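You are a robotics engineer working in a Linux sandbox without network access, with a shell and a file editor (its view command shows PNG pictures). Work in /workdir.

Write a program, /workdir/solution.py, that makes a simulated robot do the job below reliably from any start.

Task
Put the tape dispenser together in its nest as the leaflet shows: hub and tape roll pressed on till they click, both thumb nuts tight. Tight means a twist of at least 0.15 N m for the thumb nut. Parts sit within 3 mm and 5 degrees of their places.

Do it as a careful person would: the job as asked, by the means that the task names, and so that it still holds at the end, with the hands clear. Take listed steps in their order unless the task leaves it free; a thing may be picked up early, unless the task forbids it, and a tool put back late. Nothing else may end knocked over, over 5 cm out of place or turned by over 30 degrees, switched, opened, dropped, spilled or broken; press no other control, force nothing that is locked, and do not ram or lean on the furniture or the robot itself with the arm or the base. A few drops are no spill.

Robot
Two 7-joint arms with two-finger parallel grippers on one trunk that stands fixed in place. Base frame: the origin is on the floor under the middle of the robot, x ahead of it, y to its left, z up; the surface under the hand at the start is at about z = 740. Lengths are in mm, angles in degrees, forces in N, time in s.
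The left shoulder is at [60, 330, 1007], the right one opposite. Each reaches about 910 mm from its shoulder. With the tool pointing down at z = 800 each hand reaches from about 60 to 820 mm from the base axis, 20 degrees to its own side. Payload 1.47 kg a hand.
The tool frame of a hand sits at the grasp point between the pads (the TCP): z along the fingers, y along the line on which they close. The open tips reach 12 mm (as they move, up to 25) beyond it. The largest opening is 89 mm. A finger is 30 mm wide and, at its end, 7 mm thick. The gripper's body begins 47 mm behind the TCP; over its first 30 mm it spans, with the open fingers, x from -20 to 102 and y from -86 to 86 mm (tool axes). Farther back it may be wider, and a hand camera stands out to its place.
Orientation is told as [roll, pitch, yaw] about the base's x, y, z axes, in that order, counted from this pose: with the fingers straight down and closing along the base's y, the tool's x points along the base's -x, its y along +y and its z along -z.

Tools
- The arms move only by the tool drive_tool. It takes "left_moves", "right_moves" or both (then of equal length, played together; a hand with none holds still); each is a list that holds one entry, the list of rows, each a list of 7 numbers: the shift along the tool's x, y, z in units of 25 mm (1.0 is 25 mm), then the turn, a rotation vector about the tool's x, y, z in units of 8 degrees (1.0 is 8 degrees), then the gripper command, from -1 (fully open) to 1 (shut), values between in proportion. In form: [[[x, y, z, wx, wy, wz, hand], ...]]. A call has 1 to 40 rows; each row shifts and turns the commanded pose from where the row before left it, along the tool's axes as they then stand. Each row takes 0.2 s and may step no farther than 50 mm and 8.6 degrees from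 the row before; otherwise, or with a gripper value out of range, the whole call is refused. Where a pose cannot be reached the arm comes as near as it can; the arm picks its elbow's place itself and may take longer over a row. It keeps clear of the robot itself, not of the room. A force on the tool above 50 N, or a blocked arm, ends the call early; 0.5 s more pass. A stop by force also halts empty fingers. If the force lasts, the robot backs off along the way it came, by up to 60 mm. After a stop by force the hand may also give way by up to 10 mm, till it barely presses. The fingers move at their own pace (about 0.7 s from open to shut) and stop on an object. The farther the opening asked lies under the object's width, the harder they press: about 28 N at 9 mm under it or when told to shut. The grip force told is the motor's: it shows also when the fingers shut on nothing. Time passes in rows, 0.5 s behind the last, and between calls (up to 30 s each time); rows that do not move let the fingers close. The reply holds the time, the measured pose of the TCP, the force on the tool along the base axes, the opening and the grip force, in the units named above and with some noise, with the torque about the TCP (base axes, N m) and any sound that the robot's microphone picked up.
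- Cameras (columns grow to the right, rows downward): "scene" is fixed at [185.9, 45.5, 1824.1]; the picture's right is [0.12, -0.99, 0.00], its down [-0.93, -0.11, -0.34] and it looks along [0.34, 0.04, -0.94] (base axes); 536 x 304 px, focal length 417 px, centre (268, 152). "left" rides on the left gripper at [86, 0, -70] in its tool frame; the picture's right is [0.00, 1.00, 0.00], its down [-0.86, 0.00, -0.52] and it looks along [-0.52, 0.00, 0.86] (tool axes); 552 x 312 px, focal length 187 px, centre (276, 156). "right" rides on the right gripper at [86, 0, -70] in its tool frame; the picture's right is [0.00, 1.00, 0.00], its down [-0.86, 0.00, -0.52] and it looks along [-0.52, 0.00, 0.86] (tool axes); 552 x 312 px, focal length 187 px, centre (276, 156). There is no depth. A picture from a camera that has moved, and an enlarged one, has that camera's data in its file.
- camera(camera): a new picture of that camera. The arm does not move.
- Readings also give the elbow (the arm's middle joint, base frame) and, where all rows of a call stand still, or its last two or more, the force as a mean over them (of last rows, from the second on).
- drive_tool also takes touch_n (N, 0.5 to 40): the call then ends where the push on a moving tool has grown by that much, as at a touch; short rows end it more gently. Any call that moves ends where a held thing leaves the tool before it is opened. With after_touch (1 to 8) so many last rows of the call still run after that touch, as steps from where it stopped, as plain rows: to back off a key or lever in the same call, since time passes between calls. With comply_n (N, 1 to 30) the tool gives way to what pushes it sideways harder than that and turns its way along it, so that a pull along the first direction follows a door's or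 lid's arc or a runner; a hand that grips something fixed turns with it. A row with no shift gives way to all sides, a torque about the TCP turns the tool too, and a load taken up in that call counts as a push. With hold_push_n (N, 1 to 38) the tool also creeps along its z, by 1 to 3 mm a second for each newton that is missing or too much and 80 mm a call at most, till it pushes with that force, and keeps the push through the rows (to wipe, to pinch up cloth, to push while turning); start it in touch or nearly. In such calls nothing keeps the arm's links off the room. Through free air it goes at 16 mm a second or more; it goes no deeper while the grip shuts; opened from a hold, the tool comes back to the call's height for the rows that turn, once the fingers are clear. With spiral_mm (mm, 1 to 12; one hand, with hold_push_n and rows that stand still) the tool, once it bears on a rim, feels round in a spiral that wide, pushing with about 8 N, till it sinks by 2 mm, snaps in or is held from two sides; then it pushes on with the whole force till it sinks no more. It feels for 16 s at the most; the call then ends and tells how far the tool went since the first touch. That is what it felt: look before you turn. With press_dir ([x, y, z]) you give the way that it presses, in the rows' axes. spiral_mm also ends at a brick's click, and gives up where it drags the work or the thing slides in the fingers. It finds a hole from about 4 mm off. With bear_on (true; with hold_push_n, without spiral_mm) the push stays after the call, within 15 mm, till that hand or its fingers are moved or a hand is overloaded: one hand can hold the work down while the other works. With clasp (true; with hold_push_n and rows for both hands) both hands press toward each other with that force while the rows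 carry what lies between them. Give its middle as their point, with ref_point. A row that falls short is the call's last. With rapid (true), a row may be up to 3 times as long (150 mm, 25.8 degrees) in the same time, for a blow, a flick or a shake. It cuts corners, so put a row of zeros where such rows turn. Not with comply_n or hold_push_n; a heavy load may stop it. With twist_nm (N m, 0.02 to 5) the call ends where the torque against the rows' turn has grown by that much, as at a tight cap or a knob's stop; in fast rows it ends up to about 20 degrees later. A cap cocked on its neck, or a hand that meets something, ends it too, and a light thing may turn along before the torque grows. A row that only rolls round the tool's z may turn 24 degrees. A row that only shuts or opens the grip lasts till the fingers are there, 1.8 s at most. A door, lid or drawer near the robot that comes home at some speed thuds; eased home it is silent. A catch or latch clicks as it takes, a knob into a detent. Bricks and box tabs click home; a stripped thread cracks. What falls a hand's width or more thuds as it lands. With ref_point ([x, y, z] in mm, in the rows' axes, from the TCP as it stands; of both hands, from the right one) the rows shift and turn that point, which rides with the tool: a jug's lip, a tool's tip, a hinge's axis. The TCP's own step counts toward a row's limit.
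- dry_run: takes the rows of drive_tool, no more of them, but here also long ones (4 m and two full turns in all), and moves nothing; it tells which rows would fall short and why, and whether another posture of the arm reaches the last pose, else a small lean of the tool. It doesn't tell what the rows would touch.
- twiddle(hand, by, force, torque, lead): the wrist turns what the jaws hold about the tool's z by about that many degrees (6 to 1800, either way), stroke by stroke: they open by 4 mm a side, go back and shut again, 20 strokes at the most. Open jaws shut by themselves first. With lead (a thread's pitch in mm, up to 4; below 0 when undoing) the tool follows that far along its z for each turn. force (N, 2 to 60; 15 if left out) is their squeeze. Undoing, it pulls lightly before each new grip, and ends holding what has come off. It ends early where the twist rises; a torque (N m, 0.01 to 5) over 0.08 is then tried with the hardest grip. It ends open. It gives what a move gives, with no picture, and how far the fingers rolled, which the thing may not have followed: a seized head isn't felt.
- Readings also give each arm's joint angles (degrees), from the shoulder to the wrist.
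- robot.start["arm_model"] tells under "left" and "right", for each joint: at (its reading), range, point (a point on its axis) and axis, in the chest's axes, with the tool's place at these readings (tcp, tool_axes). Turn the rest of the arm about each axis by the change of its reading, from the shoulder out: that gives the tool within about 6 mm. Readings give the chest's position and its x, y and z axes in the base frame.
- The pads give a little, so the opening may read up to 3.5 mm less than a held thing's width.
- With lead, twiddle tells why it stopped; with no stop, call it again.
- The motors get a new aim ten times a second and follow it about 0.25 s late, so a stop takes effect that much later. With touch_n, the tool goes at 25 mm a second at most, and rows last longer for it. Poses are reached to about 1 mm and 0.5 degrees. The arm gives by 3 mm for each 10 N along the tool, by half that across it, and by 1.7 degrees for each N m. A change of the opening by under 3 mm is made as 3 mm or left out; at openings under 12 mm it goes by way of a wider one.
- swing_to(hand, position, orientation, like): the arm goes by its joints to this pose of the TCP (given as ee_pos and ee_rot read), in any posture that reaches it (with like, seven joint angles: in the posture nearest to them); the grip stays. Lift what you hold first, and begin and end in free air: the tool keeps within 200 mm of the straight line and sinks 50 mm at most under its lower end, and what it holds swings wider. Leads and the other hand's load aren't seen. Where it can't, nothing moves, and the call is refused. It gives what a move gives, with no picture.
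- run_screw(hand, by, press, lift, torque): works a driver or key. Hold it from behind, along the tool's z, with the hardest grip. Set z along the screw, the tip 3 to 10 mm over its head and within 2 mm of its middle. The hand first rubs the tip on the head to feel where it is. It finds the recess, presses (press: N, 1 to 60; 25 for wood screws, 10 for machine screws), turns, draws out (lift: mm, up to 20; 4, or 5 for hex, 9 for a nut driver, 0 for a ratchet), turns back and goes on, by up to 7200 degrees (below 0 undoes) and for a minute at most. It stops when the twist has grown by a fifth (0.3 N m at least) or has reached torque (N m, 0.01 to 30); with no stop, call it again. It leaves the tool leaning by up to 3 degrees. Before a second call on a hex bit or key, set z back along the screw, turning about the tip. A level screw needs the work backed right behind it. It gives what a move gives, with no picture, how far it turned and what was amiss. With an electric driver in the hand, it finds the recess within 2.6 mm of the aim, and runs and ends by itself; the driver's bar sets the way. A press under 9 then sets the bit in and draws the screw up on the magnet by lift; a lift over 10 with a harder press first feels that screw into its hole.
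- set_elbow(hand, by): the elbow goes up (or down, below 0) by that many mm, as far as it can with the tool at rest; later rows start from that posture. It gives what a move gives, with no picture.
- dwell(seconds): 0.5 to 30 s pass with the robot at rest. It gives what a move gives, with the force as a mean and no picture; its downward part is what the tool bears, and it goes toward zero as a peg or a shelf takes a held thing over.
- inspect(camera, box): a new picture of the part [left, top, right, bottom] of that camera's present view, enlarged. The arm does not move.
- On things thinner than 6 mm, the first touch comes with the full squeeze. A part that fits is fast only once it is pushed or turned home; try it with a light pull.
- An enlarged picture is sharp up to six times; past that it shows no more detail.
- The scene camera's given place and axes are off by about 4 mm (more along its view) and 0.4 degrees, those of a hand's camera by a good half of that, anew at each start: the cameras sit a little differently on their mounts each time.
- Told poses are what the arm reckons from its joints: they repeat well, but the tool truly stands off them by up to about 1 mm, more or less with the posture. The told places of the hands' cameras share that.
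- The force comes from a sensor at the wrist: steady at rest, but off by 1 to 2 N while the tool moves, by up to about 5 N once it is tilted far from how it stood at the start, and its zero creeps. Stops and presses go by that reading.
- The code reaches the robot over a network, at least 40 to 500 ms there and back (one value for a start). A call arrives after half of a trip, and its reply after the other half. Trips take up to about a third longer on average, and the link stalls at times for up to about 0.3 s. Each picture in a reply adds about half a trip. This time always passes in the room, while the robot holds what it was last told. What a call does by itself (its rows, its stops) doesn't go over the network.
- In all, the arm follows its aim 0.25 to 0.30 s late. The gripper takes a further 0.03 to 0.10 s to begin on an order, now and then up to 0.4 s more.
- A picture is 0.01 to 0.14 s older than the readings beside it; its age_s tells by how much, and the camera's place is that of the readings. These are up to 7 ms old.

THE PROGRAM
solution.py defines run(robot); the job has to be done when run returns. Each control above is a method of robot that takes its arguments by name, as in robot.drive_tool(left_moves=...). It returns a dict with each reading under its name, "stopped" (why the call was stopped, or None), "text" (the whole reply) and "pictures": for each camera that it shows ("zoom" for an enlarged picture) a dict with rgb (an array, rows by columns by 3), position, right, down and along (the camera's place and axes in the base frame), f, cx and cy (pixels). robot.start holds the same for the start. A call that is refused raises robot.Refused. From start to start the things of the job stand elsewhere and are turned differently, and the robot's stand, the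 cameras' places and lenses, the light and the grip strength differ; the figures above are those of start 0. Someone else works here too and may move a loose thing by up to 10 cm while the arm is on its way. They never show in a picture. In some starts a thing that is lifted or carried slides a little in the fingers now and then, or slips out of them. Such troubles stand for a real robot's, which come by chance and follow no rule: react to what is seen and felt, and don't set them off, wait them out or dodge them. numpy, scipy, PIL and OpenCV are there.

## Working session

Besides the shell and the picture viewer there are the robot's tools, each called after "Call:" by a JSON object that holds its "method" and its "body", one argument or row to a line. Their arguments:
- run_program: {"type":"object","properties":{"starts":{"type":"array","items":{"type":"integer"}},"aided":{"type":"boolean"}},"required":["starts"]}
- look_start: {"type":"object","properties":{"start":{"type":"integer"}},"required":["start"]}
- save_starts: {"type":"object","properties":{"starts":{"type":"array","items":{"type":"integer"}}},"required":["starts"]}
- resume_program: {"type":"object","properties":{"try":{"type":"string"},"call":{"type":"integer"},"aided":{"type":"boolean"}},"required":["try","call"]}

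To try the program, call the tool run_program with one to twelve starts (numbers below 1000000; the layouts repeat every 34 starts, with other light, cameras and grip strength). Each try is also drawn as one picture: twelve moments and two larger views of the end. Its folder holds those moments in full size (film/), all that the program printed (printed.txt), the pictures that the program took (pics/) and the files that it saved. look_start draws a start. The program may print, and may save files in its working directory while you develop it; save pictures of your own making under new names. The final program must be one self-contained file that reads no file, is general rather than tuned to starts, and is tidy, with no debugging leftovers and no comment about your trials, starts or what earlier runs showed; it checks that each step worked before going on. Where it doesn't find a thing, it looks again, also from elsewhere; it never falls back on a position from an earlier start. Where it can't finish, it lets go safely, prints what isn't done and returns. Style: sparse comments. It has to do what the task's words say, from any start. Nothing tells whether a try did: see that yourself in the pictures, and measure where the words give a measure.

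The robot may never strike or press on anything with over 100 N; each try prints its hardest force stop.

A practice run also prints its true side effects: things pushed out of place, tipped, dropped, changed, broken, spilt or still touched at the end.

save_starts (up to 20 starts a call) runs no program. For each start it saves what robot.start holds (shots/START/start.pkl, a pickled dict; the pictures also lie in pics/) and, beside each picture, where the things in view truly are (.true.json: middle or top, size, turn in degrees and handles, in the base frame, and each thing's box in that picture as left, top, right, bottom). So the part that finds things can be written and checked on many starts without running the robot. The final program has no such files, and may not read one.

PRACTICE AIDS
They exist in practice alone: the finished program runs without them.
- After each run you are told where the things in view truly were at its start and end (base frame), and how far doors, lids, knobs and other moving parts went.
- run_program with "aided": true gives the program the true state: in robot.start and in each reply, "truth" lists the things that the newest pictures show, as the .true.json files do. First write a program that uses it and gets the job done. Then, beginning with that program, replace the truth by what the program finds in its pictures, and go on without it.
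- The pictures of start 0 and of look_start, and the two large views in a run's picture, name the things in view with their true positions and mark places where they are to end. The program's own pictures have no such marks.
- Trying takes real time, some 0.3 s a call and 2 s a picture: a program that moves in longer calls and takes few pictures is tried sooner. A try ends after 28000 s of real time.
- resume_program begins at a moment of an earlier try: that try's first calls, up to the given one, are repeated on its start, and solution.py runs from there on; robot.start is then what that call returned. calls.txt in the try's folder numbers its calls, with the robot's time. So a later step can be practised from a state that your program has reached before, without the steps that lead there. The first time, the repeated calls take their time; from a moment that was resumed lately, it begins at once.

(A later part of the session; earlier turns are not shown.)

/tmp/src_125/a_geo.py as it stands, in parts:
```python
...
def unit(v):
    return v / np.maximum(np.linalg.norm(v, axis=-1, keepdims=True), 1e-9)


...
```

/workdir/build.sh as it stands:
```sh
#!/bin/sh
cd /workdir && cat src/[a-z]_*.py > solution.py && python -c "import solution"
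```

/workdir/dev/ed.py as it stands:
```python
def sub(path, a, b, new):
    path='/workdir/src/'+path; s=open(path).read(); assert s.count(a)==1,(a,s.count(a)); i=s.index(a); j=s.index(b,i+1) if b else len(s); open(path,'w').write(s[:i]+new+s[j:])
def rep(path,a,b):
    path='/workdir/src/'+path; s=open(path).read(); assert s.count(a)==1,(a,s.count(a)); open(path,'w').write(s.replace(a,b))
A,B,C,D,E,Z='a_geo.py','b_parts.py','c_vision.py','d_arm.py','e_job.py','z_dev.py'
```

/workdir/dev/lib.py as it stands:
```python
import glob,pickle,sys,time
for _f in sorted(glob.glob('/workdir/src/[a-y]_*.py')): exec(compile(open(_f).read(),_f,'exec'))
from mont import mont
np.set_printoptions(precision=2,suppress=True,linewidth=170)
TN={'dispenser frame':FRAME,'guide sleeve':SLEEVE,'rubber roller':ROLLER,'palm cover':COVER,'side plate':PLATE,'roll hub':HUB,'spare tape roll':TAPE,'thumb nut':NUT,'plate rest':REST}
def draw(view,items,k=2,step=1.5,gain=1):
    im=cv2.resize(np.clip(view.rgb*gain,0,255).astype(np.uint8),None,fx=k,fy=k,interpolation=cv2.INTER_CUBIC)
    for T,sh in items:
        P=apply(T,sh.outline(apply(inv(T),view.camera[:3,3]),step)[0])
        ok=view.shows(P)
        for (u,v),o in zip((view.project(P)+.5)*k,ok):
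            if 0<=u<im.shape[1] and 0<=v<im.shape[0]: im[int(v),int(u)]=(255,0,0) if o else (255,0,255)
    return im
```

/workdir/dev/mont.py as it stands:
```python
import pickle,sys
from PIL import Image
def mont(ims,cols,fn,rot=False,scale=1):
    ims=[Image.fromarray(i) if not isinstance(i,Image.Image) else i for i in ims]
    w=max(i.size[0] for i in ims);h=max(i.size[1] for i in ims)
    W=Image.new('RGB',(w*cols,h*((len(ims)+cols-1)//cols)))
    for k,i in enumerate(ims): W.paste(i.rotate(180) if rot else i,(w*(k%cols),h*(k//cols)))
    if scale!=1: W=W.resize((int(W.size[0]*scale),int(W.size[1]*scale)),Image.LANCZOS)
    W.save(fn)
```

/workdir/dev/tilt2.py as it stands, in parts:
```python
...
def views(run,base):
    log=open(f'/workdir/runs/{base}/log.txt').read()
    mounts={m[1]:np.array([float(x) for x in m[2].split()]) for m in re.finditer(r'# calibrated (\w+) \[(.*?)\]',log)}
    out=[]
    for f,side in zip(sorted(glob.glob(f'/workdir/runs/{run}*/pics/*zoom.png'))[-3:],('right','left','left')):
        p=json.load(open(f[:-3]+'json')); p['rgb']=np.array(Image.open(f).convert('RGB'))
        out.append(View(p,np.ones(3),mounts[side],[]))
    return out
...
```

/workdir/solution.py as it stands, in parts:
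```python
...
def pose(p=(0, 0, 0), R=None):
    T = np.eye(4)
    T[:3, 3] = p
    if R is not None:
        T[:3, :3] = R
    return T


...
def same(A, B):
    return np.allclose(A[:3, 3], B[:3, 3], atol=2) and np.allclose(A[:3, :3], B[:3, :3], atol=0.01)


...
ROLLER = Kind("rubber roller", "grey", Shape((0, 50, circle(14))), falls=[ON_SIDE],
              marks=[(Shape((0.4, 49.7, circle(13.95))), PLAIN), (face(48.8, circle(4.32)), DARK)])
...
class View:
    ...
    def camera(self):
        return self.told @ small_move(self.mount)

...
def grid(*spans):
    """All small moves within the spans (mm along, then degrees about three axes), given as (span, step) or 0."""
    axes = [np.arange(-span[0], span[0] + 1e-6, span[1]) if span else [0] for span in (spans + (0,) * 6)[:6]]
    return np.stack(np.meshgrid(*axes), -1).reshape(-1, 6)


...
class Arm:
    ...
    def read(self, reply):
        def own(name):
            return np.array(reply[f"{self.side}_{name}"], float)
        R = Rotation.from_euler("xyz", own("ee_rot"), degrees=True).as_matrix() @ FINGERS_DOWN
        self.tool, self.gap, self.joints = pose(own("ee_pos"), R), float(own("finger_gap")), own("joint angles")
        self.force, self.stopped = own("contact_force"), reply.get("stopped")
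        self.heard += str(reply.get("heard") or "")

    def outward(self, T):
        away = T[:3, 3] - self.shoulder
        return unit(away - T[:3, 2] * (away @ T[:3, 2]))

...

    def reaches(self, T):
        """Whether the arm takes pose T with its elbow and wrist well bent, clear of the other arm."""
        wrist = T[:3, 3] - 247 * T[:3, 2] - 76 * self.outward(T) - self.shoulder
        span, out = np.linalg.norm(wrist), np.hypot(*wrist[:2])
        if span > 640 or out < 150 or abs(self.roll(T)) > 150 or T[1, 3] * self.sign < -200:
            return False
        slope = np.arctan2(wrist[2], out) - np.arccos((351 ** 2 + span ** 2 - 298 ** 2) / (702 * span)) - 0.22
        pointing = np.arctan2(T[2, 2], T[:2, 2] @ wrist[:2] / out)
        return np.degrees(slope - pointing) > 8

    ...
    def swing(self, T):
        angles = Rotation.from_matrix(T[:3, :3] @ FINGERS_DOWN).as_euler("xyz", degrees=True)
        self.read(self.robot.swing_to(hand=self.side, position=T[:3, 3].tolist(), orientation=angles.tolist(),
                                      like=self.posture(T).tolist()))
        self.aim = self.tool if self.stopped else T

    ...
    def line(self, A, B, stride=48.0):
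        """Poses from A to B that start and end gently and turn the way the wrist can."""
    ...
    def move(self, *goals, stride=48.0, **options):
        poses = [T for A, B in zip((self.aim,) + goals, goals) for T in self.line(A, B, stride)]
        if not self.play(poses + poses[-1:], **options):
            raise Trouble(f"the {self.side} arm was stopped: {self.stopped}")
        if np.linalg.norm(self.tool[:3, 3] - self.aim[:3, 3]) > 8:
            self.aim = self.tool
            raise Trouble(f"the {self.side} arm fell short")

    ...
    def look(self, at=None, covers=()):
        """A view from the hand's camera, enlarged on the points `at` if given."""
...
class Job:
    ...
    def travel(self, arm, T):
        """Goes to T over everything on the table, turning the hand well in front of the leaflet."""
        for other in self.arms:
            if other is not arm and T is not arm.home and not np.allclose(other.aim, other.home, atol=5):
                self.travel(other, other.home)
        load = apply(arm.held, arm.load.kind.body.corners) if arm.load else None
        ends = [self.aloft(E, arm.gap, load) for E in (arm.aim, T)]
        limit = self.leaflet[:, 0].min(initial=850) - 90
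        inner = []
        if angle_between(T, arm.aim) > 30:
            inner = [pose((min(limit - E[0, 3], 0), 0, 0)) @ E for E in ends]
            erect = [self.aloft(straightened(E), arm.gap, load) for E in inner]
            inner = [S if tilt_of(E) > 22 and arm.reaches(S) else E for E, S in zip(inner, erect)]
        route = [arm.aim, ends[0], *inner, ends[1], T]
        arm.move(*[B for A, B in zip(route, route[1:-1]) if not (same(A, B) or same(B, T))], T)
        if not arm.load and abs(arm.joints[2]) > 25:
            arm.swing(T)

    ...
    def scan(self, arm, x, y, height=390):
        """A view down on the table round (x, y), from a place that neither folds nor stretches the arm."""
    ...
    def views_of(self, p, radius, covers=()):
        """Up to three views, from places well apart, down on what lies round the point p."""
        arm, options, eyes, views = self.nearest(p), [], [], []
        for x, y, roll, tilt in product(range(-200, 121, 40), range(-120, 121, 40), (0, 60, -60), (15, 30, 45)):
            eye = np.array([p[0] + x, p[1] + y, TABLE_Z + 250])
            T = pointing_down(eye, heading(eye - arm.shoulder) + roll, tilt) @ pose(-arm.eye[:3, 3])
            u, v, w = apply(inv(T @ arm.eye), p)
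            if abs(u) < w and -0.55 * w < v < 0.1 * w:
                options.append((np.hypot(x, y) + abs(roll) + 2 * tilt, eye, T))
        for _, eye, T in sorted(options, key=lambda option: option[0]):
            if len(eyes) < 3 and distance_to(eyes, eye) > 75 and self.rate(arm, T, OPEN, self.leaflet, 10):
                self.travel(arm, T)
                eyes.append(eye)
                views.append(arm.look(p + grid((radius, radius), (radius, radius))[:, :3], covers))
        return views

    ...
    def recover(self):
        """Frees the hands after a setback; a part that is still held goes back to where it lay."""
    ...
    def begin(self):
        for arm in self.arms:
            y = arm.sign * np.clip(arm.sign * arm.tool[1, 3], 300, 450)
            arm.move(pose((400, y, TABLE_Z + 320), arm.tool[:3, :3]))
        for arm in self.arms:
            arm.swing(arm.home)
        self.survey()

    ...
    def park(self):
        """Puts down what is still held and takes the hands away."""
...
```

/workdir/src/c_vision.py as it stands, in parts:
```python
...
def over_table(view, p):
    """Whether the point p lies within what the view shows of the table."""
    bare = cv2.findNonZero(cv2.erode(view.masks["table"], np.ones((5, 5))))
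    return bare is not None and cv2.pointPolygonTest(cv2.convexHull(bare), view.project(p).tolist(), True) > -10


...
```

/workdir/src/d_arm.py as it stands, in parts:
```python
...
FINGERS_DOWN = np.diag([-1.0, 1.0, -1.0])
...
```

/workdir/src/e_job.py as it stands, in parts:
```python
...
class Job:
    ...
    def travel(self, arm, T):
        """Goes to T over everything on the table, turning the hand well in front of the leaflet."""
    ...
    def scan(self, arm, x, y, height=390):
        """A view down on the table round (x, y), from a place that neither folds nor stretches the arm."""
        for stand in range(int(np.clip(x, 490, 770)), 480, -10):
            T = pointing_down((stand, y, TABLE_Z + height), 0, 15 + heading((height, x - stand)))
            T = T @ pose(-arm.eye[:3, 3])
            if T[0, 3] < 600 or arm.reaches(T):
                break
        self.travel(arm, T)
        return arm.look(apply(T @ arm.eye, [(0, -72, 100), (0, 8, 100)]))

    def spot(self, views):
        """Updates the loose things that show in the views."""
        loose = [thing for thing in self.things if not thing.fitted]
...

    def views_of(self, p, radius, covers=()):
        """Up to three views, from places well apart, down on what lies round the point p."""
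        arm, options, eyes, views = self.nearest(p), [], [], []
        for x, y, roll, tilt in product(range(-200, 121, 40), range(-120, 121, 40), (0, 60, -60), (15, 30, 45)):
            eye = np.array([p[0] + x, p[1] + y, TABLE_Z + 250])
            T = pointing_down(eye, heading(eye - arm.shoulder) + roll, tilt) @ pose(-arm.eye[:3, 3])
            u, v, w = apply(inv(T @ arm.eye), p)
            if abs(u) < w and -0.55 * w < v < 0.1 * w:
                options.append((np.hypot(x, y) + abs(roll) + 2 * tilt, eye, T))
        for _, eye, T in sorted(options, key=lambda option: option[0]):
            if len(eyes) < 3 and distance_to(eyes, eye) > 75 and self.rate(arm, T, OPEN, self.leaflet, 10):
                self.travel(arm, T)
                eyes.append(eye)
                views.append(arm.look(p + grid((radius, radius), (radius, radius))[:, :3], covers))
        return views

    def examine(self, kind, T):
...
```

```bash
cd /workdir; cp /tmp/solution_125.py solution.py; grep -E "^[0-9]+ (drive|swing)" runs/127*/log.txt | sed -E 's/position=.*-> /-> /' | cut -c1-250 | sed -n '5,45p'
```

```text
5 drive_tool right_moves=9 -> t=12.9 [399.6,-149.6,1022.0] [-0.1,-2.6,179.9] [-0.5,-0.2,0.2] [0.02,-0.08,0.0] 88.9 [-5.8,-18.8,28.8,123.9,10.3,75.4,18.7] | 
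6 swing_to hand=right -> t=14.5 [399.3,-149.9,1022.4] [-0.1,-2.5,179.8] [-0.2,0.1,0.1] [-0.01,-0.03,0.0] 88.9 [27.6,-16.4,-0.3,124.2,1.1,74.4,27.1] | 
8 drive_tool right_moves=15 -> t=18.7 [290.7,-243.5,898.4] [0.1,14.9,-85.9] [-0.1,0.1,-0.7] [0.01,0.0,-0.02] 88.9 [39.0,-52.4,-32.1,167.0,-12.4,57.6,-70.5] | 
9 swing_to hand=right -> t=20.3 [290.9,-243.7,898.5] [-0.1,14.8,-86.3] [-0.1,-0.1,-0.5] [0.02,-0.02,-0.02] 88.9 [9.2,-45.5,-0.7,166.7,16.8,58.6,-93.7] | 
11 drive_tool right_moves=5 -> t=22.3 [310.2,-321.6,899.0] [0.0,15.0,-104.7] [0.1,0.4,-1.1] [-0.02,0.0,0.0] 88.9 [-2.9,-44.9,-7.2,166.4,11.7,57.0,-89.7] | 
13 drive_tool right_moves=5 -> t=24.4 [291.9,-394.9,898.5] [0.0,15.1,-121.9] [0.1,0.6,-1.0] [-0.05,0.0,-0.02] 88.9 [-16.6,-48.2,-12.1,167.9,7.1,57.9,-86.7] | 
15 drive_tool right_moves=3 -> t=26.1 [301.2,-382.6,898.3] [0.0,15.1,-119.0] [-0.3,0.2,-1.1] [0.0,-0.06,-0.01] 88.9 [-13.8,-46.4,-11.1,167.2,8.3,56.9,-87.0] | 
17 drive_tool right_moves=6 -> t=28.4 [238.1,-481.3,898.3] [-0.2,15.0,-146.1] [0.2,0.8,-1.3] [-0.09,-0.02,-0.03] 88.9 [-34.8,-51.6,-19.5,168.7,-0.4,59.1,-81.2] | 
19 drive_tool right_moves=11 -> t=31.2 [236.8,-362.2,897.5] [0.4,15.3,-172.6] [0.0,1.0,-0.9] [-0.13,-0.04,-0.04] 88.9 [14.2,-104.3,-33.9,181.7,-36.1,87.7,7.6] | the right forearm leant on something, up to 71 N / hardest press of base, trunk or arm so
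20 drive_tool right_moves=6 -> t=33.3 [235.5,-384.8,894.8] [0.6,14.4,-167.1] [-0.4,1.1,-1.2] [-0.14,-0.09,-0.04] 88.9 [8.1,-100.2,-39.0,180.0,-38.4,85.7,-4.7] | the right forearm leant on something, up to 44 N / hardest press of base, trunk or arm so
21 drive_tool right_moves=9 -> t=34.6 [243.1,-384.3,894.0] [0.5,14.1,-161.3] [-0.7,1.3,-1.0] [-0.19,-0.12,-0.05] 88.9 [10.9,-96.6,-42.1,178.5,-40.5,83.6,-8.7] | the right forearm leant on something, up to 24 N / hardest press of base, trunk or arm so
22 drive_tool right_moves=2 -> t=35.7 [235.4,-385.3,895.0] [0.7,14.5,-167.4] [-0.2,0.9,-0.9] [-0.12,-0.06,-0.05] 88.9 [7.5,-100.2,-38.6,180.2,-38.0,85.5,-4.8] | the right forearm leant on something, up to 13 N / hardest press of base, trunk or arm so
23 drive_tool right_moves=7 -> t=37.8 [243.7,-396.8,894.3] [0.4,14.6,-161.1] [-0.2,0.7,-1.2] [-0.09,-0.07,-0.04] 88.9 [7.1,-93.9,-43.1,177.8,-40.2,81.2,-13.3] | the right forearm leant on something, up to 27 N / hardest press of base, trunk or arm so
24 drive_tool right_moves=2 -> t=39.0 [235.7,-385.1,894.3] [0.5,14.2,-167.0] [0.1,0.8,-0.8] [-0.11,-0.03,-0.02] 88.9 [5.4,-97.7,-37.1,180.3,-35.7,83.3,-7.3] | hardest press of base, trunk or arm so far: 44 N
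25 drive_tool right_moves=9 -> t=41.5 [279.7,-518.1,898.7] [-0.1,14.8,139.5] [0.1,1.1,0.2] [-0.16,0.01,-0.03] 88.9 [0.2,-58.7,-43.9,167.0,-48.6,55.9,35.2] | hardest press of base, trunk or arm so far: 44 N
26 swing_to hand=right -> t=43.5 [280.0,-517.7,898.3] [0.2,15.1,139.8] [0.0,1.0,-0.4] [-0.15,-0.02,-0.02] 88.9 [-40.1,-45.9,-0.3,170.7,-0.7,40.1,0.3] | hardest press of base, trunk or arm so far: 44 N
28 drive_tool right_moves=10 -> t=46.6 [187.0,-537.2,898.4] [0.0,15.2,-164.8] [0.1,1.2,-1.1] [-0.16,-0.03,-0.05] 88.9 [-37.4,-55.1,-35.5,167.3,-16.0,59.0,-67.8] | hardest press of base, trunk or arm so far: 44 N
29 swing_to hand=right -> t=48.2 [187.0,-536.8,898.5] [0.1,15.1,-164.9] [0.0,1.3,-1.2] [-0.18,-0.04,-0.05] 88.9 [-70.0,-46.7,-1.0,167.3,16.8,59.2,-94.4] | hardest press of base, trunk or arm so far: 44 N
31 drive_tool right_moves=5 -> t=50.4 [273.8,-513.4,898.4] [0.0,15.1,-149.1] [-0.7,1.1,-0.9] [-0.13,-0.13,-0.05] 88.9 [-57.0,-36.2,6.3,161.5,23.0,54.8,-96.2] | hardest press of base, trunk or arm so far: 44 N
33 drive_tool left_moves=2 -> t=51.9 [380.3,450.3,1040.3] [0.0,0.1,179.9] [-0.8,-0.4,-0.2] [0.06,-0.12,0.0] 88.9 [-19.5,-26.8,-0.9,130.4,-0.4,76.3,-20.3] | hardest press of base, trunk or arm so far: 44 N
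34 drive_tool right_moves=7 -> t=54.0 [380.2,-450.3,1039.7] [0.0,0.0,180.0] [-0.3,0.6,0.1] [-0.09,-0.05,-0.01] 88.9 [-62.9,-33.2,32.9,129.8,17.5,79.5,-37.8] | hardest press of base, trunk or arm so far: 44 N
35 swing_to hand=right -> t=55.9 [379.9,-450.5,1039.7] [0.1,0.1,-180.0] [-0.5,0.7,0.2] [-0.1,-0.08,0.0] 88.9 [-20.1,-26.9,-0.4,130.6,-0.3,76.2,-20.4] | hardest press of base, trunk or arm so far: 44 N
```

```bash
cd /workdir/dev; grep -l "leant on" ../runs/*/log.txt | tr '\n' ' '; echo; cat > t33.py <<'E'
from lib import *
import re
pat=re.compile(r'^\d+ (?:drive_tool (left|right)_moves|swing_to hand=(left|right)).*-> t=\S+ \[(.*?)\] \[(.*?)\] \[.*?\] \[.*?\] \S+ \[(.*?)\]')
rows=[]
for d in sorted(glob.glob('../runs/*/log.txt')):
    n=int(d.split('/')[2][:3])
    if n<30: continue
    last=''
    for l in open(d):
        if l.startswith('#') and not l.startswith(('# settled','# spot')): last=' '.join(l.split()[1:4])
        m=pat.match(l)
        if not m: continue
        sg=1 if (m[1] or m[2])=='left' else -1
        p,r,j=(np.array([float(x) for x in m[k].split(',')]) for k in (3,4,5))
        if j[3]<150: continue
        R=Rotation.from_euler('xyz',r,degrees=True).as_matrix()@FINGERS_DOWN; sh=np.array([60,330*sg,1007.])
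        a=p-sh; o=unit(a-R[:,2]*(a@R[:,2])); w=p-247*R[:,2]-76*o-sh
        rows.append((j[3],d.split('/')[2],np.linalg.norm(w),np.hypot(*w[:2]),p,j[1],last))
import collections
best={}
for r in rows:
    if r[0]>best.get(r[1],(0,))[0]: best[r[1]]=r
for r in sorted(best.values(),key=lambda r:-r[0])[:22]: print('%.0f %s span %.0f out %.0f'%r[:4],r[4].round(),r[5],r[6])
A=np.array([(r[0],r[2]) for r in rows]); print(np.polyfit(A[:,0],A[:,1],1), [(a,round(np.median(A[abs(A[:,0]-a)<1,1]))) for a in (152,156,160,164,168)])
E
python t33.py
```

```text
../runs/038_start159/log.txt ../runs/127_start227/log.txt 
182 127_start227 span 119 out 45 [ 237. -362.  898.] -104.3 
176 061_start176 span 158 out 129 [ 255. -265.  852.] -51.5 plan thumb nut
170 031_start115 span 188 out 152 [ 329. -439.  898.] -45.7 search thumb nut
170 062_start176 span 191 out 167 [ 284. -234.  852.] -38.2 plan thumb nut
170 032_start131 span 192 out 168 [ 304. -352.  852.] -38.2 plan tape roll
170 037_start142 span 191 out 167 [ 284. -234.  852.] -38.9 plan thumb nut
170 042_start176 span 191 out 168 [ 284. -233.  851.] -38.6 plan thumb nut
170 041_start165 span 193 out 169 [ 303. -350.  852.] -37.6 plan tape roll
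170 124_start210 span 192 out 168 [ 284. -235.  853.] -39.1 plan thumb nut
169 042_start183 span 196 out 163 [ 324. -473.  898.] -42.4 search guide sleeve
169 124_start209 span 197 out 161 [350. 264. 900.] -43.1 search hub 380
169 041_start169 span 197 out 164 [ 328. -194.  898.] -42.6 search side plate
166 031_start114 span 212 out 180 [ 305. -129.  898.] -37.6 search palm cover
166 032_start135 span 212 out 192 [ 308. -222.  851.] -31.8 plan side plate
166 042_start173 span 214 out 182 [373. 274. 900.] -36.8 search frame 510
165 124_start213 span 216 out 195 [320. 254. 852.] -31.0 plan frame relay
165 062_start175 span 215 out 184 [377. 277. 899.] -37.0 search hub 380
165 062_start179 span 216 out 195 [322. 254. 852.] -30.7 plan frame relay
165 037_start145 span 217 out 196 [321. 251. 852.] -29.9 plan frame relay
165 042_start179 span 216 out 196 [322. 253. 852.] -30.7 plan frame relay
165 032_start127 span 219 out 199 [313. 220. 852.] -29.2 plan frame 4.58
165 116_start203 span 219 out 197 [ 307. -219.  854.] -29.8 plan side plate
[  -5.14 1064.06] [(152, 283), (156, 261), (160, 241), (164, 219), (168, 201)]
```

```bash
cd /workdir/dev; grep -B3 "leant on" ../runs/038_start159/log.txt | cut -c1-230 | head -8; cat > /tmp/e.py <<'E'
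from ed import *
rep(D,'''    def reaches(self, T):
        """Whether the arm takes pose T with its elbow and wrist well bent, clear of the other arm."""
        wrist = T[:3, 3] - 247 * T[:3, 2] - 76 * self.outward(T) - self.shoulder
''','''    def wrist(self, T):
        """Where the wrist is at pose T, from the shoulder."""
        return T[:3, 3] - 247 * T[:3, 2] - 76 * self.outward(T) - self.shoulder

    def detour(self, A, B):
        """A way point farther ahead, if the straight way would fold the arm up against its shoulder."""
        T = min(self.line(A, B), key=lambda E: np.hypot(*self.wrist(E)[:2]))
        x, y, _ = self.wrist(T)
        return [pose((170 - x, 0, 0)) @ T] if np.hypot(x, y) < 115 else []

    def reaches(self, T):
        """Whether the arm takes pose T with its elbow and wrist well bent, clear of the other arm."""
        wrist = self.wrist(T)
''')
rep(E,'''        arm.move(*[B for A, B in zip(route, route[1:-1]) if not (same(A, B) or same(B, T))], T)
''','''        route[1:-1] = [B for A, B in zip(route, route[1:-1]) if not (same(A, B) or same(B, T))]
        arm.move(*[E for A, B in zip(route, route[1:]) for E in (*arm.detour(A, B), B)])
''')
rep(C,'''    """Whether the point p lies within what the view shows of the table."""
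    bare =''','''    """Whether the point p lies right in front of the robot, or within what the view shows of the table."""
    if p[0] > 400 and abs(p[1]) < 300:
        return True
    bare =''')
E
PYTHONPATH=. python /tmp/e.py; cd ..; ./build.sh; cat >> solution.py <<'E'
def _run(robot):
    job=Job(robot)
    job.survey=lambda:None
    job.begin()
    R=job.arms[1]
    d=Arm.detour
    def d2(s,A,B):
        r=d(s,A,B)
        if r: print(' detour',A[:3,3].round(),r[0][:3,3].round(),B[:3,3].round())
        return r
    Arm.detour=d2
    job.scan(R,380,-150,350); job.scan(R,380,-450,350); job.scan(R,380,-50,350)
    for p in ((207,-258,754),(213,-325,754),(290,-330,754),(290,-520,754),(280,330,754),(330,400,754)):
        try: print('ok',p,len(job.views_of(np.array(p,float),ROLLER.radius+5)))
        except Trouble as t: print(p,t,R.stopped,R.tool[:3,3],R.joints); job.recover()
    job.park()
E
```

```text
# spot tape roll 0.89 <448.4 -135.2 740.0|0.0 -0.0 0.0>
# spot thumb nut 0.76 <441.2 -299.9 740.0|0.0 0.0 0.0>
# search hub 380 -150 @30
162 drive_tool right_moves=7 -> t=247.6 [314.9,-295.4,996.9] [-0.1,14.6,-179.5] [-0.3,0.4,0.4] [-0.05,-0.04,-0.04] 88.8 [30.4,-62.6,-15.1,159.2,-19.8,69.6,26.1] | the right forearm leant on something, up to 29 N / stopped in row 6
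# TROUBLE the right arm was stopped: stopped in row 6 (right hand): the arm was blocked (forearm on something outside); the commanded pose is now the measured one 
163 drive_tool right_moves=11 -> t=250.5 [704.2,-249.9,999.8] [0.0,15.1,179.8] [-0.4,0.4,0.3] [-0.04,-0.04,-0.03] 88.8 [31.6,25.8,-30.4,85.6,13.5,57.1,-0.3] | the right forearm leant on something, up to 15 N
--
# spot tape roll 0.87 <448.3 -135.2 740.0|0.0 -0.0 0.0>
```

Call:
{"method": "run_program", "body": {
  "starts": [227],
  "aided": true
}}

```text
start 227: the program ran to its end; ended at 84 s after 50 calls; force stops 0; side effects: none; picture: runs/128_start227/film.png
truly, at the start (base frame, mm): dispenser frame middle [520.0, 312.0, 776.0], turned 14.0 degrees; guide sleeve middle [668.0, -18.0, 765.0], turned 153.0 degrees; rubber roller middle [648.0, 351.0, 765.0], turned 93.0 degrees; palm cover middle [793.0, 94.0, 765.0], turned 109.0 degrees; side plate middle [637.0, 112.0, 758.0], turned -150.0 degrees; roll hub middle [831.0, -237.0, 759.0], turned -143.0 degrees; spare tape roll middle [448.0, -136.0, 764.0], turned -132.0 degrees; thumb nut middle [619.0, -73.0, 746.0], turned -31.0 degrees; thumb nut middle [441.0, -301.0, 746.0], turned 50.0 degrees; plate rest middle [760.0, -80.0, 747.0], turned -90.0 degrees
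truly, at the end (base frame, mm): dispenser frame middle [520.0, 312.0, 776.0], turned 14.0 degrees; guide sleeve middle [668.0, -18.0, 765.0], turned 153.0 degrees; rubber roller middle [648.0, 351.0, 765.0], turned 93.0 degrees; palm cover middle [793.0, 94.0, 765.0], turned 109.0 degrees; side plate middle [637.0, 112.0, 758.0], turned -150.0 degrees; roll hub middle [831.0, -237.0, 759.0], turned -143.0 degrees; spare tape roll middle [448.0, -136.0, 764.0], turned -132.0 degrees; thumb nut middle [619.0, -73.0, 746.0], turned -31.0 degrees; thumb nut middle [441.0, -301.0, 746.0], turned 50.0 degrees
ok (207, -258, 754) 3
 detour [ 238. -481.  898.] [ 367. -312.  898.] [ 237. -170.  898.]
ok (213, -325, 754) 3
 detour [ 237. -170.  898.] [ 363. -276.  898.] [ 297. -387.  898.]
(290, -330, 754) the right arm was stopped: stopped in row 12 (right hand): the arm was blocked (upper arm on something outside); the commanded pose is now the measured one None [ 362.9 -276.2  898.1] [ 44.  -47.5 -38.1 165.3 -39.   46.   24.9]
(290, -520, 754) the right arm was stopped: stopped in row 4 (right hand): the arm was blocked (forearm on something outside); the commanded pose is now the measured one None [ 363.5 -276.5  898.8] [ 43.8 -47.3 -37.7 165.1 -38.7  46.1  24.8]
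ok (280, 330, 754) 3
ok (330, 400, 754) 3
```

```bash
cd /workdir; cp /tmp/solution_125.py solution.py; grep -c "leant" runs/128*/log.txt; grep -E "^[0-9]+ (drive|swing)" runs/128*/log.txt | sed -E 's/.*\[([^]]*)\] \|.*/\1/' | cut -d, -f2,4 | tr '\n' ' '
```

```text
2
-41.1,125.6 -43.4,125.4 -26.8,130.5 -26.9,130.6 -18.9,124.0 -16.3,124.1 -24.0,127.9 -20.9,128.2 -7.3,113.8 -5.8,113.9 -52.9,167.0 -45.4,166.7 -45.0,166.6 -48.2,167.9 -46.4,167.1 -51.5,168.8 -73.9,165.6 -48.3,168.1 -59.3,166.1 -47.5,165.3 -52.9,167.2 -47.3,165.1 -42.8,128.5 -26.8,130.4 -62.4,167.7 -49.2,168.2 -46.3,167.0 -45.8,166.4 -43.7,165.4 -51.9,167.8 -45.0,169.9 -52.8,167.4 -46.7,167.2 -28.2,130.1 -26.9,130.5 
```

```bash
cd /workdir/dev; cat > /tmp/e.py <<'E'
from ed import *
rep(E,'''        for x, y, roll, tilt in product(range(-200, 121, 40), range(-120, 121, 40), (0, 60, -60), (15, 30, 45)):
''','''        tilts = enumerate((15, 30, 45, 0))
        for x, y, roll, (rank, tilt) in product(range(-200, 161, 40), range(-120, 121, 40), (0, 60, -60), tilts):
''')
rep(E,'''            if abs(u) < w and -0.55 * w < v < 0.1 * w:
                options.append((np.hypot(x, y) + abs(roll) + 2 * tilt, eye, T))
''','''            if abs(u) < w and -0.55 * w < v < 0.1 * w and np.hypot(*arm.wrist(T)[:2]) > 225:
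                options.append((np.hypot(x, y) + abs(roll) + 30 * rank, eye, T))
''')
rep(D,"pose((170 - x, 0, 0))","pose((225 - x, 0, 0))")
E
PYTHONPATH=. python /tmp/e.py; cd ..; ./build.sh; cat >> solution.py <<'E'
def _run(robot):
    job=Job(robot)
    job.survey=lambda:None
    job.begin()
    R=job.arms[1]
    d=Arm.detour
    def d2(s,A,B):
        r=d(s,A,B)
        if r: print(' detour',A[:3,3].round(),r[0][:3,3].round(),B[:3,3].round())
        return r
    Arm.detour=d2
    job.scan(R,380,-150,350)
    for p in ((207,-258),(213,-325),(290,-330),(290,-520),(270,-150),(300,-560),(260,-50),(330,-400),(420,-330),(400,-600),(280,330),(330,500),(260,100)):
        try: print('ok',p,len(job.views_of(np.array((*p,754),float),ROLLER.radius+5)))
        except Trouble as t: print(p,t,R.stopped,R.tool[:3,3],R.joints); job.recover()
    job.park()
E
```

```text
(no output)
```

Call:
{"method": "run_program", "body": {
  "starts": [227],
  "aided": true
}}

```text
start 227: the program ran to its end; ended at 142 s after 82 calls; force stops 0; side effects: none; picture: runs/129_start227/film.png
truly, at the start (base frame, mm): dispenser frame middle [520.0, 312.0, 776.0], turned 14.0 degrees; guide sleeve middle [668.0, -18.0, 765.0], turned 153.0 degrees; rubber roller middle [648.0, 351.0, 765.0], turned 93.0 degrees; palm cover middle [793.0, 94.0, 765.0], turned 109.0 degrees; side plate middle [637.0, 112.0, 758.0], turned -150.0 degrees; roll hub middle [831.0, -237.0, 759.0], turned -143.0 degrees; spare tape roll middle [448.0, -136.0, 764.0], turned -132.0 degrees; thumb nut middle [619.0, -73.0, 746.0], turned -31.0 degrees; thumb nut middle [441.0, -301.0, 746.0], turned 50.0 degrees; plate rest middle [760.0, -80.0, 747.0], turned -90.0 degrees
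truly, at the end (base frame, mm): dispenser frame middle [520.0, 312.0, 776.0], turned 14.0 degrees; guide sleeve middle [668.0, -18.0, 765.0], turned 153.0 degrees; rubber roller middle [648.0, 351.0, 765.0], turned 93.0 degrees; palm cover middle [793.0, 94.0, 765.0], turned 109.0 degrees; side plate middle [637.0, 112.0, 758.0], turned -150.0 degrees; roll hub middle [831.0, -237.0, 759.0], turned -143.0 degrees; spare tape roll middle [448.0, -136.0, 764.0], turned -132.0 degrees; thumb nut middle [619.0, -73.0, 746.0], turned -31.0 degrees; thumb nut middle [441.0, -301.0, 746.0], turned 50.0 degrees
ok (207, -258) 1
ok (213, -325) 1
ok (290, -330) 3
(290, -520) the right arm was stopped: stopped in row 9 (right hand): the arm was blocked (forearm on something outside); the commanded pose is now the measured one None [ 323.9 -362.9  898.5] [ 14.9 -56.1 -22.6 172.3 -31.   50.9  36. ]
(270, -150) the right arm was stopped: stopped in row 5 (right hand): the arm was blocked (forearm on something outside); the commanded pose is now the measured one None [ 324.1 -362.8  898. ] [ 11.3 -55.2 -19.1 172.7 -26.7  49.2  32.6]
(300, -560) the right arm was stopped: stopped in row 8 (right hand): the arm was blocked (forearm on something outside); the commanded pose is now the measured one None [ 288.7 -463.   898.4] [ -5.  -60.3 -35.1 171.6 -31.6  52.4  -4.3]
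 detour [ 289. -464.  898.] [ 410. -336.  898.] [ 287. -110.  898.]
ok (260, -50) 3
ok (330, -400) 3
ok (420, -330) 3
ok (400, -600) 3
ok (280, 330) 3
ok (330, 500) 3
ok (260, 100) 3
```

```bash
cd /workdir; cp /tmp/solution_125.py solution.py; grep -c "leant" runs/129*/log.txt; grep -E "^[0-9]+ (drive|swing)" runs/129*/log.txt | sed -E 's/.*\[([^]]*)\] \|.*/\1/' | cut -d, -f2,4 | tr '\n' ' '
```

```text
3
-41.1,125.6 -43.3,125.5 -26.7,130.4 -26.8,130.5 -19.1,124.1 -16.2,124.0 -26.1,154.1 -35.4,152.6 -30.2,153.2 -28.0,155.9 -26.7,154.4 -38.6,153.9 -24.5,154.0 -63.5,165.4 -56.1,172.3 -57.4,173.2 -55.2,172.7 -55.3,158.1 -60.3,171.6 -37.4,156.7 -27.7,156.3 -27.3,156.5 -24.3,157.5 -20.2,148.2 -16.7,147.7 -27.1,154.8 -31.2,156.9 -27.8,156.5 -57.1,153.2 -26.3,155.5 -45.9,152.8 -24.1,153.8 -24.8,155.6 -22.8,156.6 -20.9,154.8 -24.5,157.3 -13.2,147.5 -10.4,145.2 -27.3,130.5 -39.6,155.1 -26.6,155.3 -56.3,153.4 -26.6,155.2 -45.5,149.0 -20.0,150.4 -26.0,154.4 -23.1,151.8 -10.7,141.4 -25.8,153.8 -29.7,155.9 -26.7,155.5 -45.1,146.6 -17.2,147.8 -26.9,130.5 -27.2,130.5 
```

```bash
cd /workdir/dev; cat > /tmp/e.py <<'E'
from ed import *
rep(D,'''        T = min(self.line(A, B), key=lambda E: np.hypot(*self.wrist(E)[:2]))
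        x, y, _ = self.wrist(T)
        return [pose((225 - x, 0, 0)) @ T] if np.hypot(x, y) < 115 else []
''','''        way = [A] + self.line(A, B)
        out = [np.hypot(*self.wrist(T)[:2]) for T in way]
        T = way[np.argmin(out)]
        return [pose((270 - self.wrist(T)[0], 0, 0)) @ T] if min(out) < min(out[0], out[-1], 225) - 15 else []
''')
E
PYTHONPATH=. python /tmp/e.py; cd ..; ./build.sh; sed -n '/^def _run(robot)/,$p' runs/129_start227/solution.py >> solution.py
```

```text
(no output)
```

Call:
{"method": "run_program", "body": {
  "starts": [227],
  "aided": true
}}

```text
start 227: the simulator could not run this start; take another
```

```bash
cd /workdir; cp /tmp/solution_125.py solution.py; grep -c "leant" runs/130*/log.txt; grep -E "^[0-9]+ (drive|swing)" runs/130*/log.txt | sed -E 's/.*\[([^]]*)\] \|.*/\1/' | cut -d, -f2,4 | tr '\n' ' '
```

```text
grep: runs/130*/log.txt: No such file or directory
grep: runs/130*/log.txt: No such file or directory
```

```bash
cd /workdir; ls runs | tail -3; ls runs/130* 2>/dev/null; ./build.sh; sed -n '/^def _run(robot)/,$p' runs/129_start227/solution.py >> solution.py; tail -8 solution.py; df -h /workdir | tail -1
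```

```text
128_start227
129_start227
130_start227
pics
printed.txt
solution.py
        if r: print(' detour',A[:3,3].round(),r[0][:3,3].round(),B[:3,3].round())
        return r
    Arm.detour=d2
    job.scan(R,380,-150,350)
    for p in ((207,-258),(213,-325),(290,-330),(290,-520),(270,-150),(300,-560),(260,-50),(330,-400),(420,-330),(400,-600),(280,330),(330,500),(260,100)):
        try: print('ok',p,len(job.views_of(np.array((*p,754),float),ROLLER.radius+5)))
        except Trouble as t: print(p,t,R.stopped,R.tool[:3,3],R.joints); job.recover()
    job.park()
/dev/vda        252G  7.2G   74G   9% /
```

Call:
{"method": "run_program", "body": {
  "starts": [193],
  "aided": true
}}

```text
start 193: the program ran to its end; ended at 170 s after 88 calls; force stops 0; side effects: none; picture: runs/131_start193/film.png
truly, at the start (base frame, mm): dispenser frame middle [520.0, 312.0, 776.0], turned 14.0 degrees; guide sleeve middle [668.0, -18.0, 765.0], turned 153.0 degrees; rubber roller middle [648.0, 351.0, 765.0], turned 93.0 degrees; palm cover middle [793.0, 94.0, 765.0], turned 109.0 degrees; side plate middle [637.0, 112.0, 758.0], turned -150.0 degrees; roll hub middle [831.0, -237.0, 759.0], turned -143.0 degrees; spare tape roll middle [448.0, -136.0, 764.0], turned -132.0 degrees; thumb nut middle [619.0, -73.0, 746.0], turned -31.0 degrees; thumb nut middle [441.0, -301.0, 746.0], turned 50.0 degrees
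truly, at the end (base frame, mm): dispenser frame middle [520.0, 312.0, 776.0], turned 14.0 degrees; guide sleeve middle [668.0, -18.0, 765.0], turned 153.0 degrees; rubber roller middle [648.0, 351.0, 765.0], turned 93.0 degrees; palm cover middle [793.0, 94.0, 765.0], turned 109.0 degrees; side plate middle [637.0, 112.0, 758.0], turned -150.0 degrees; roll hub middle [831.0, -237.0, 759.0], turned -143.0 degrees; spare tape roll middle [448.0, -136.0, 764.0], turned -132.0 degrees; thumb nut middle [619.0, -73.0, 746.0], turned -31.0 degrees; thumb nut middle [441.0, -301.0, 746.0], turned 50.0 degrees
ok (207, -258) 1
 detour [ 309. -107.  899.] [ 432. -184.  907.] [ 361. -291.  919.]
ok (213, -325) 1
 detour [ 366. -458.  899.] [ 467. -333.  899.] [ 366. -202.  899.]
ok (290, -330) 3
 detour [ 366. -202.  899.] [ 463. -409.  899.] [ 269. -582.  899.]
(290, -520) the right arm was stopped: stopped in row 16 (right hand): the arm was blocked (forearm on something outside); the commanded pose is now the measured one None [ 354.2 -505.2  898.5] [ 13.2 -41.2 -51.1 157.3 -32.1  43.4 -17.3]
 detour [ 354. -506.  899.] [ 445. -338.  899.] [ 328. -133.  899.]
 detour [ 388. -215.  899.] [ 428. -109.  899.] [165. -31. 899.]
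ok (270, -150) 3
 detour [165. -31. 899.] [ 463. -292.  899.] [ 236. -613.  899.]
(300, -560) the right arm was stopped: stopped in row 16 (right hand): the arm was blocked (forearm on something outside); the commanded pose is now the measured one None [ 448.7 -312.9  898.8] [ 55.1 -31.3 -54.1 151.2 -40.2  39.2  25.9]
 detour [ 448. -313.  899.] [ 416. -183.  899.] [ 287. -109.  899.]
ok (260, -50) 3
 detour [ 316. -517.  899.] [ 464. -393.  899.] [ 376. -264.  899.]
ok (330, -400) 3
 detour [ 376. -264.  899.] [ 467. -320.  899.] [ 387. -386.  899.]
ok (420, -330) 3
ok (400, -600) 3
 detour [ 380.  450. 1040.] [437. 312. 962.] [356. 203. 900.]
 detour [356. 203. 900.] [467. 327. 900.] [356. 457. 900.]
 detour [356. 457. 900.] [466. 381. 900.] [408. 274. 900.]
ok (280, 330) 3
ok (330, 500) 3
 detour [416. 516. 900.] [442. 245. 900.] [237.  47. 900.]
 detour [156.  23. 900.] [421.  80. 900.] [386. 164. 900.]
ok (260, 100) 3
```

```bash
cd /workdir; cp /tmp/solution_125.py solution.py; r=$(ls -d runs/* | tail -1); echo $r; grep -c "leant" $r/log.txt; grep -E "^[0-9]+ (drive|swing)" $r/log.txt | sed -E 's/.*\[([^]]*)\] \|.*/\1/' | cut -d, -f2,4 | tr '\n' ' '
```

```text
runs/131_start193
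3
-29.3,126.9 -44.4,125.4 -26.9,130.5 -26.8,130.4 -18.7,123.9 -16.3,124.2 -26.3,154.2 -33.1,153.0 -34.6,155.8 -26.4,155.5 -24.5,154.0 -43.3,153.4 -24.3,153.9 -52.3,153.8 -41.2,157.3 -37.1,153.9 -23.9,153.5 -21.0,151.2 -43.3,156.0 -27.5,156.3 -50.1,157.9 -31.3,151.2 -52.5,155.0 -27.7,156.5 -27.2,156.5 -24.1,157.5 -20.3,148.4 -16.8,147.8 -27.3,154.9 -31.5,157.1 -27.7,156.4 -48.8,154.4 -26.3,155.4 -38.8,153.8 -24.0,153.7 -24.7,155.4 -22.5,156.2 -20.9,154.8 -24.4,157.1 -13.1,147.3 -10.5,145.3 -27.2,130.4 -37.2,156.0 -26.5,155.3 -48.3,154.3 -26.6,155.4 -38.1,150.3 -20.1,150.3 -25.9,154.3 -22.9,151.6 -10.2,140.9 -25.9,153.9 -30.2,156.2 -26.7,155.4 -35.2,147.7 -17.4,148.1 -26.9,130.5 -27.1,130.4 
```

```bash
cd /workdir/dev; cat > /tmp/e.py <<'E'
from ed import *
s=open(D).read(); i=s.index('    def detour('); j=s.index('    def reaches('); open(D,'w').write(s[:i]+s[j:])
rep(E,'''        route[1:-1] = [B for A, B in zip(route, route[1:-1]) if not (same(A, B) or same(B, T))]
        arm.move(*[E for A, B in zip(route, route[1:]) for E in (*arm.detour(A, B), B)])
''','''        arm.move(*[B for A, B in zip(route, route[1:-1]) if not (same(A, B) or same(B, T))], T)
''')
rep(E,'''                self.travel(arm, T)
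                eyes.append(eye)
                views.append(arm.look(p + grid((radius, radius), (radius, radius))[:, :3], covers))
        return views
''','''                eyes.append(eye)
                views.append(self.view_from(arm, T, p + grid((radius, radius), (radius, radius))[:, :3]))
        return views
''')
rep(E,'''    def views_of(self, p, radius, covers=()):
''','''    def view_from(self, arm, T, points):
        """Near the shoulder a straight way lets the elbow sag outward, so there the arm swings in and out."""
        if np.linalg.norm(arm.wrist(T)) > 340:
            self.travel(arm, T)
            return arm.look(points)
        self.travel(arm, arm.home.copy())
        arm.swing(T)
        view = arm.look(points)
        arm.swing(arm.home)
        return view

    def views_of(self, p, radius):
''')
E
PYTHONPATH=. python /tmp/e.py; cd ..; grep -n "views_of" src/*.py; python - <<'E'
p='/workdir/src/e_job.py'; s=open(p).read()
s=s.replace('''        self.travel(arm, arm.home.copy())
''','''        for each in self.arms:
            if not same(each.aim, each.home):
                self.travel(each, each.home)
''')
open(p,'w').write(s)
E
grep -A2 "def same" src/a_geo.py; ./build.sh; cat >> solution.py <<'E'
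def _run(robot):
    job=Job(robot)
    job.survey=lambda:None
    job.begin()
    R=job.arms[1]
    job.scan(R,380,-150,350)
    for p in ((290,-330),(290,-520),(270,-150),(300,-560),(260,-50),(400,-600),(380,-20),(480,-590),(280,330),(260,100)):
        try: print('ok',p,[v.camera[:3,3].round().tolist() for v in job.views_of(np.array((*p,754),float),ROLLER.radius+5)])
        except job.setbacks as t: print(p,t,R.stopped,R.tool[:3,3],R.joints); job.recover()
    job.park()
E
```

```text
src/e_job.py:219:    def views_of(self, p, radius, covers=()):
src/e_job.py:238:        views = self.views_of(apply(T, kind.middle), kind.radius + 5)
src/e_job.py:559:        views = self.views_of(self.nest.middle, 135)
def same(A, B):
    return np.allclose(A[:3, 3], B[:3, 3], atol=2) and np.allclose(A[:3, :3], B[:3, :3], atol=0.01)

Traceback (most recent call last):
  File "/tmp/e.py", line 2, in <module>
    s=open(D).read(); i=s.index('    def detour('); j=s.index('    def reaches('); open(D,'w').write(s[:i]+s[j:])
      ~~~~^^^
FileNotFoundError: [Errno 2] No such file or directory: 'd_arm.py'
```

Call:
{"method": "run_program", "body": {
  "starts": [193],
  "aided": true
}}

```text
start 193: the program ran to its end; ended at 151 s after 76 calls; force stops 0; side effects: none; picture: runs/132_start193/film.png
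truly, at the start (base frame, mm): dispenser frame middle [520.0, 312.0, 776.0], turned 14.0 degrees; guide sleeve middle [668.0, -18.0, 765.0], turned 153.0 degrees; rubber roller middle [648.0, 351.0, 765.0], turned 93.0 degrees; palm cover middle [793.0, 94.0, 765.0], turned 109.0 degrees; side plate middle [637.0, 112.0, 758.0], turned -150.0 degrees; roll hub middle [831.0, -237.0, 759.0], turned -143.0 degrees; spare tape roll middle [448.0, -136.0, 764.0], turned -132.0 degrees; thumb nut middle [619.0, -73.0, 746.0], turned -31.0 degrees; thumb nut middle [441.0, -301.0, 746.0], turned 50.0 degrees
truly, at the end (base frame, mm): dispenser frame middle [520.0, 312.0, 776.0], turned 14.0 degrees; guide sleeve middle [668.0, -18.0, 765.0], turned 153.0 degrees; rubber roller middle [648.0, 351.0, 765.0], turned 93.0 degrees; palm cover middle [793.0, 94.0, 765.0], turned 109.0 degrees; side plate middle [637.0, 112.0, 758.0], turned -150.0 degrees; roll hub middle [831.0, -237.0, 759.0], turned -143.0 degrees; spare tape roll middle [448.0, -136.0, 764.0], turned -132.0 degrees; thumb nut middle [619.0, -73.0, 746.0], turned -31.0 degrees; thumb nut middle [441.0, -301.0, 746.0], turned 50.0 degrees
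ok (290, -330) [[411.0, -330.0, 990.0], [410.0, -410.0, 990.0], [410.0, -250.0, 990.0]]
(290, -520) the right arm was stopped: stopped in row 16 (right hand): the arm was blocked (forearm on something outside); the commanded pose is now the measured one None [ 353.8 -505.   898.5] [ 11.  -40.  -49.  157.8 -29.9  42.3 -18.8]
ok (270, -150) [[310.0, -70.0, 990.0], [390.0, -150.0, 990.0], [231.0, -30.0, 990.0]]
(300, -560) the right arm was stopped: stopped in row 16 (right hand): the arm was blocked (forearm on something outside); the commanded pose is now the measured one None [ 448.7 -313.   899.1] [ 55.  -31.3 -54.1 151.2 -40.1  39.1  25.4]
ok (260, -50) [[260.0, -50.0, 990.0], [300.0, 30.0, 990.0], [340.0, -50.0, 990.0]]
ok (400, -600) [[400.0, -600.0, 990.0], [400.0, -680.0, 990.0], [480.0, -600.0, 990.0]]
ok (380, -20) [[380.0, -20.0, 990.0], [380.0, 60.0, 990.0], [461.0, -20.0, 990.0]]
ok (480, -590) [[480.0, -590.0, 990.0], [480.0, -670.0, 990.0], [480.0, -510.0, 990.0]]
ok (280, 330) [[400.0, 251.0, 990.0], [400.0, 410.0, 990.0], [439.0, 331.0, 990.0]]
ok (260, 100) [[300.0, 60.0, 990.0], [220.0, 20.0, 989.0], [380.0, 100.0, 990.0]]
```

```bash
cd /workdir; cp /tmp/solution_125.py solution.py; r=$(ls -d runs/* | tail -1); echo $r; grep -c "leant" $r/log.txt; grep -E "^[0-9]+ (drive|swing)" $r/log.txt | sed -E 's/^[0-9]+ (.).*\[([^]]*)\] \|.*/\1,\2/' | cut -d, -f1,3,4,5 | tr '\n' ' '
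```

```text
runs/132_start193
2
d,-29.3,-21.3,127.0 d,-44.5,-44.8,125.4 s,-26.8,-1.7,130.4 s,-26.7,-0.4,130.4 d,-19.0,28.6,124.1 s,-16.3,-0.3,124.2 d,-36.7,-44.9,155.8 s,-26.1,0.9,155.2 d,-24.6,-4.8,154.3 d,-43.3,57.2,153.4 s,-24.4,1.2,154.0 d,-50.6,-60.2,154.3 d,-40.0,-49.0,157.8 d,-35.0,-47.6,153.8 s,-24.2,-0.3,153.8 d,-21.1,-7.6,151.3 d,-43.0,51.9,156.1 s,-27.6,0.4,156.4 d,-50.1,-56.1,158.0 d,-31.3,-54.1,151.2 d,-52.4,-59.7,154.9 s,-27.5,-0.4,156.4 d,-27.4,30.4,156.7 s,-24.2,1.2,157.5 d,-20.3,-34.0,148.4 s,-16.8,-0.3,147.7 d,-24.0,-5.9,157.2 d,-12.6,-10.0,147.5 d,-10.3,-4.3,145.3 d,-23.2,25.9,154.6 s,-21.3,-0.3,155.2 d,-9.1,2.9,144.1 d,-8.8,-2.7,143.7 d,-13.1,-30.6,146.1 s,-11.3,-1.2,146.4 d,-2.6,-5.4,137.2 d,-18.9,1.5,153.2 d,-26.8,-1.5,130.4 d,-35.5,42.2,155.8 s,-26.8,1.1,155.6 d,-47.8,-57.9,154.4 s,-26.7,0.4,155.4 d,-38.7,59.4,150.1 s,-20.3,1.5,150.5 d,-25.8,20.9,153.8 d,-29.8,26.3,156.1 s,-26.9,2.9,155.7 d,-35.6,-61.4,147.7 s,-17.2,-0.4,147.9 d,-26.8,-1.9,130.4 d,-26.8,-1.5,130.4 
```

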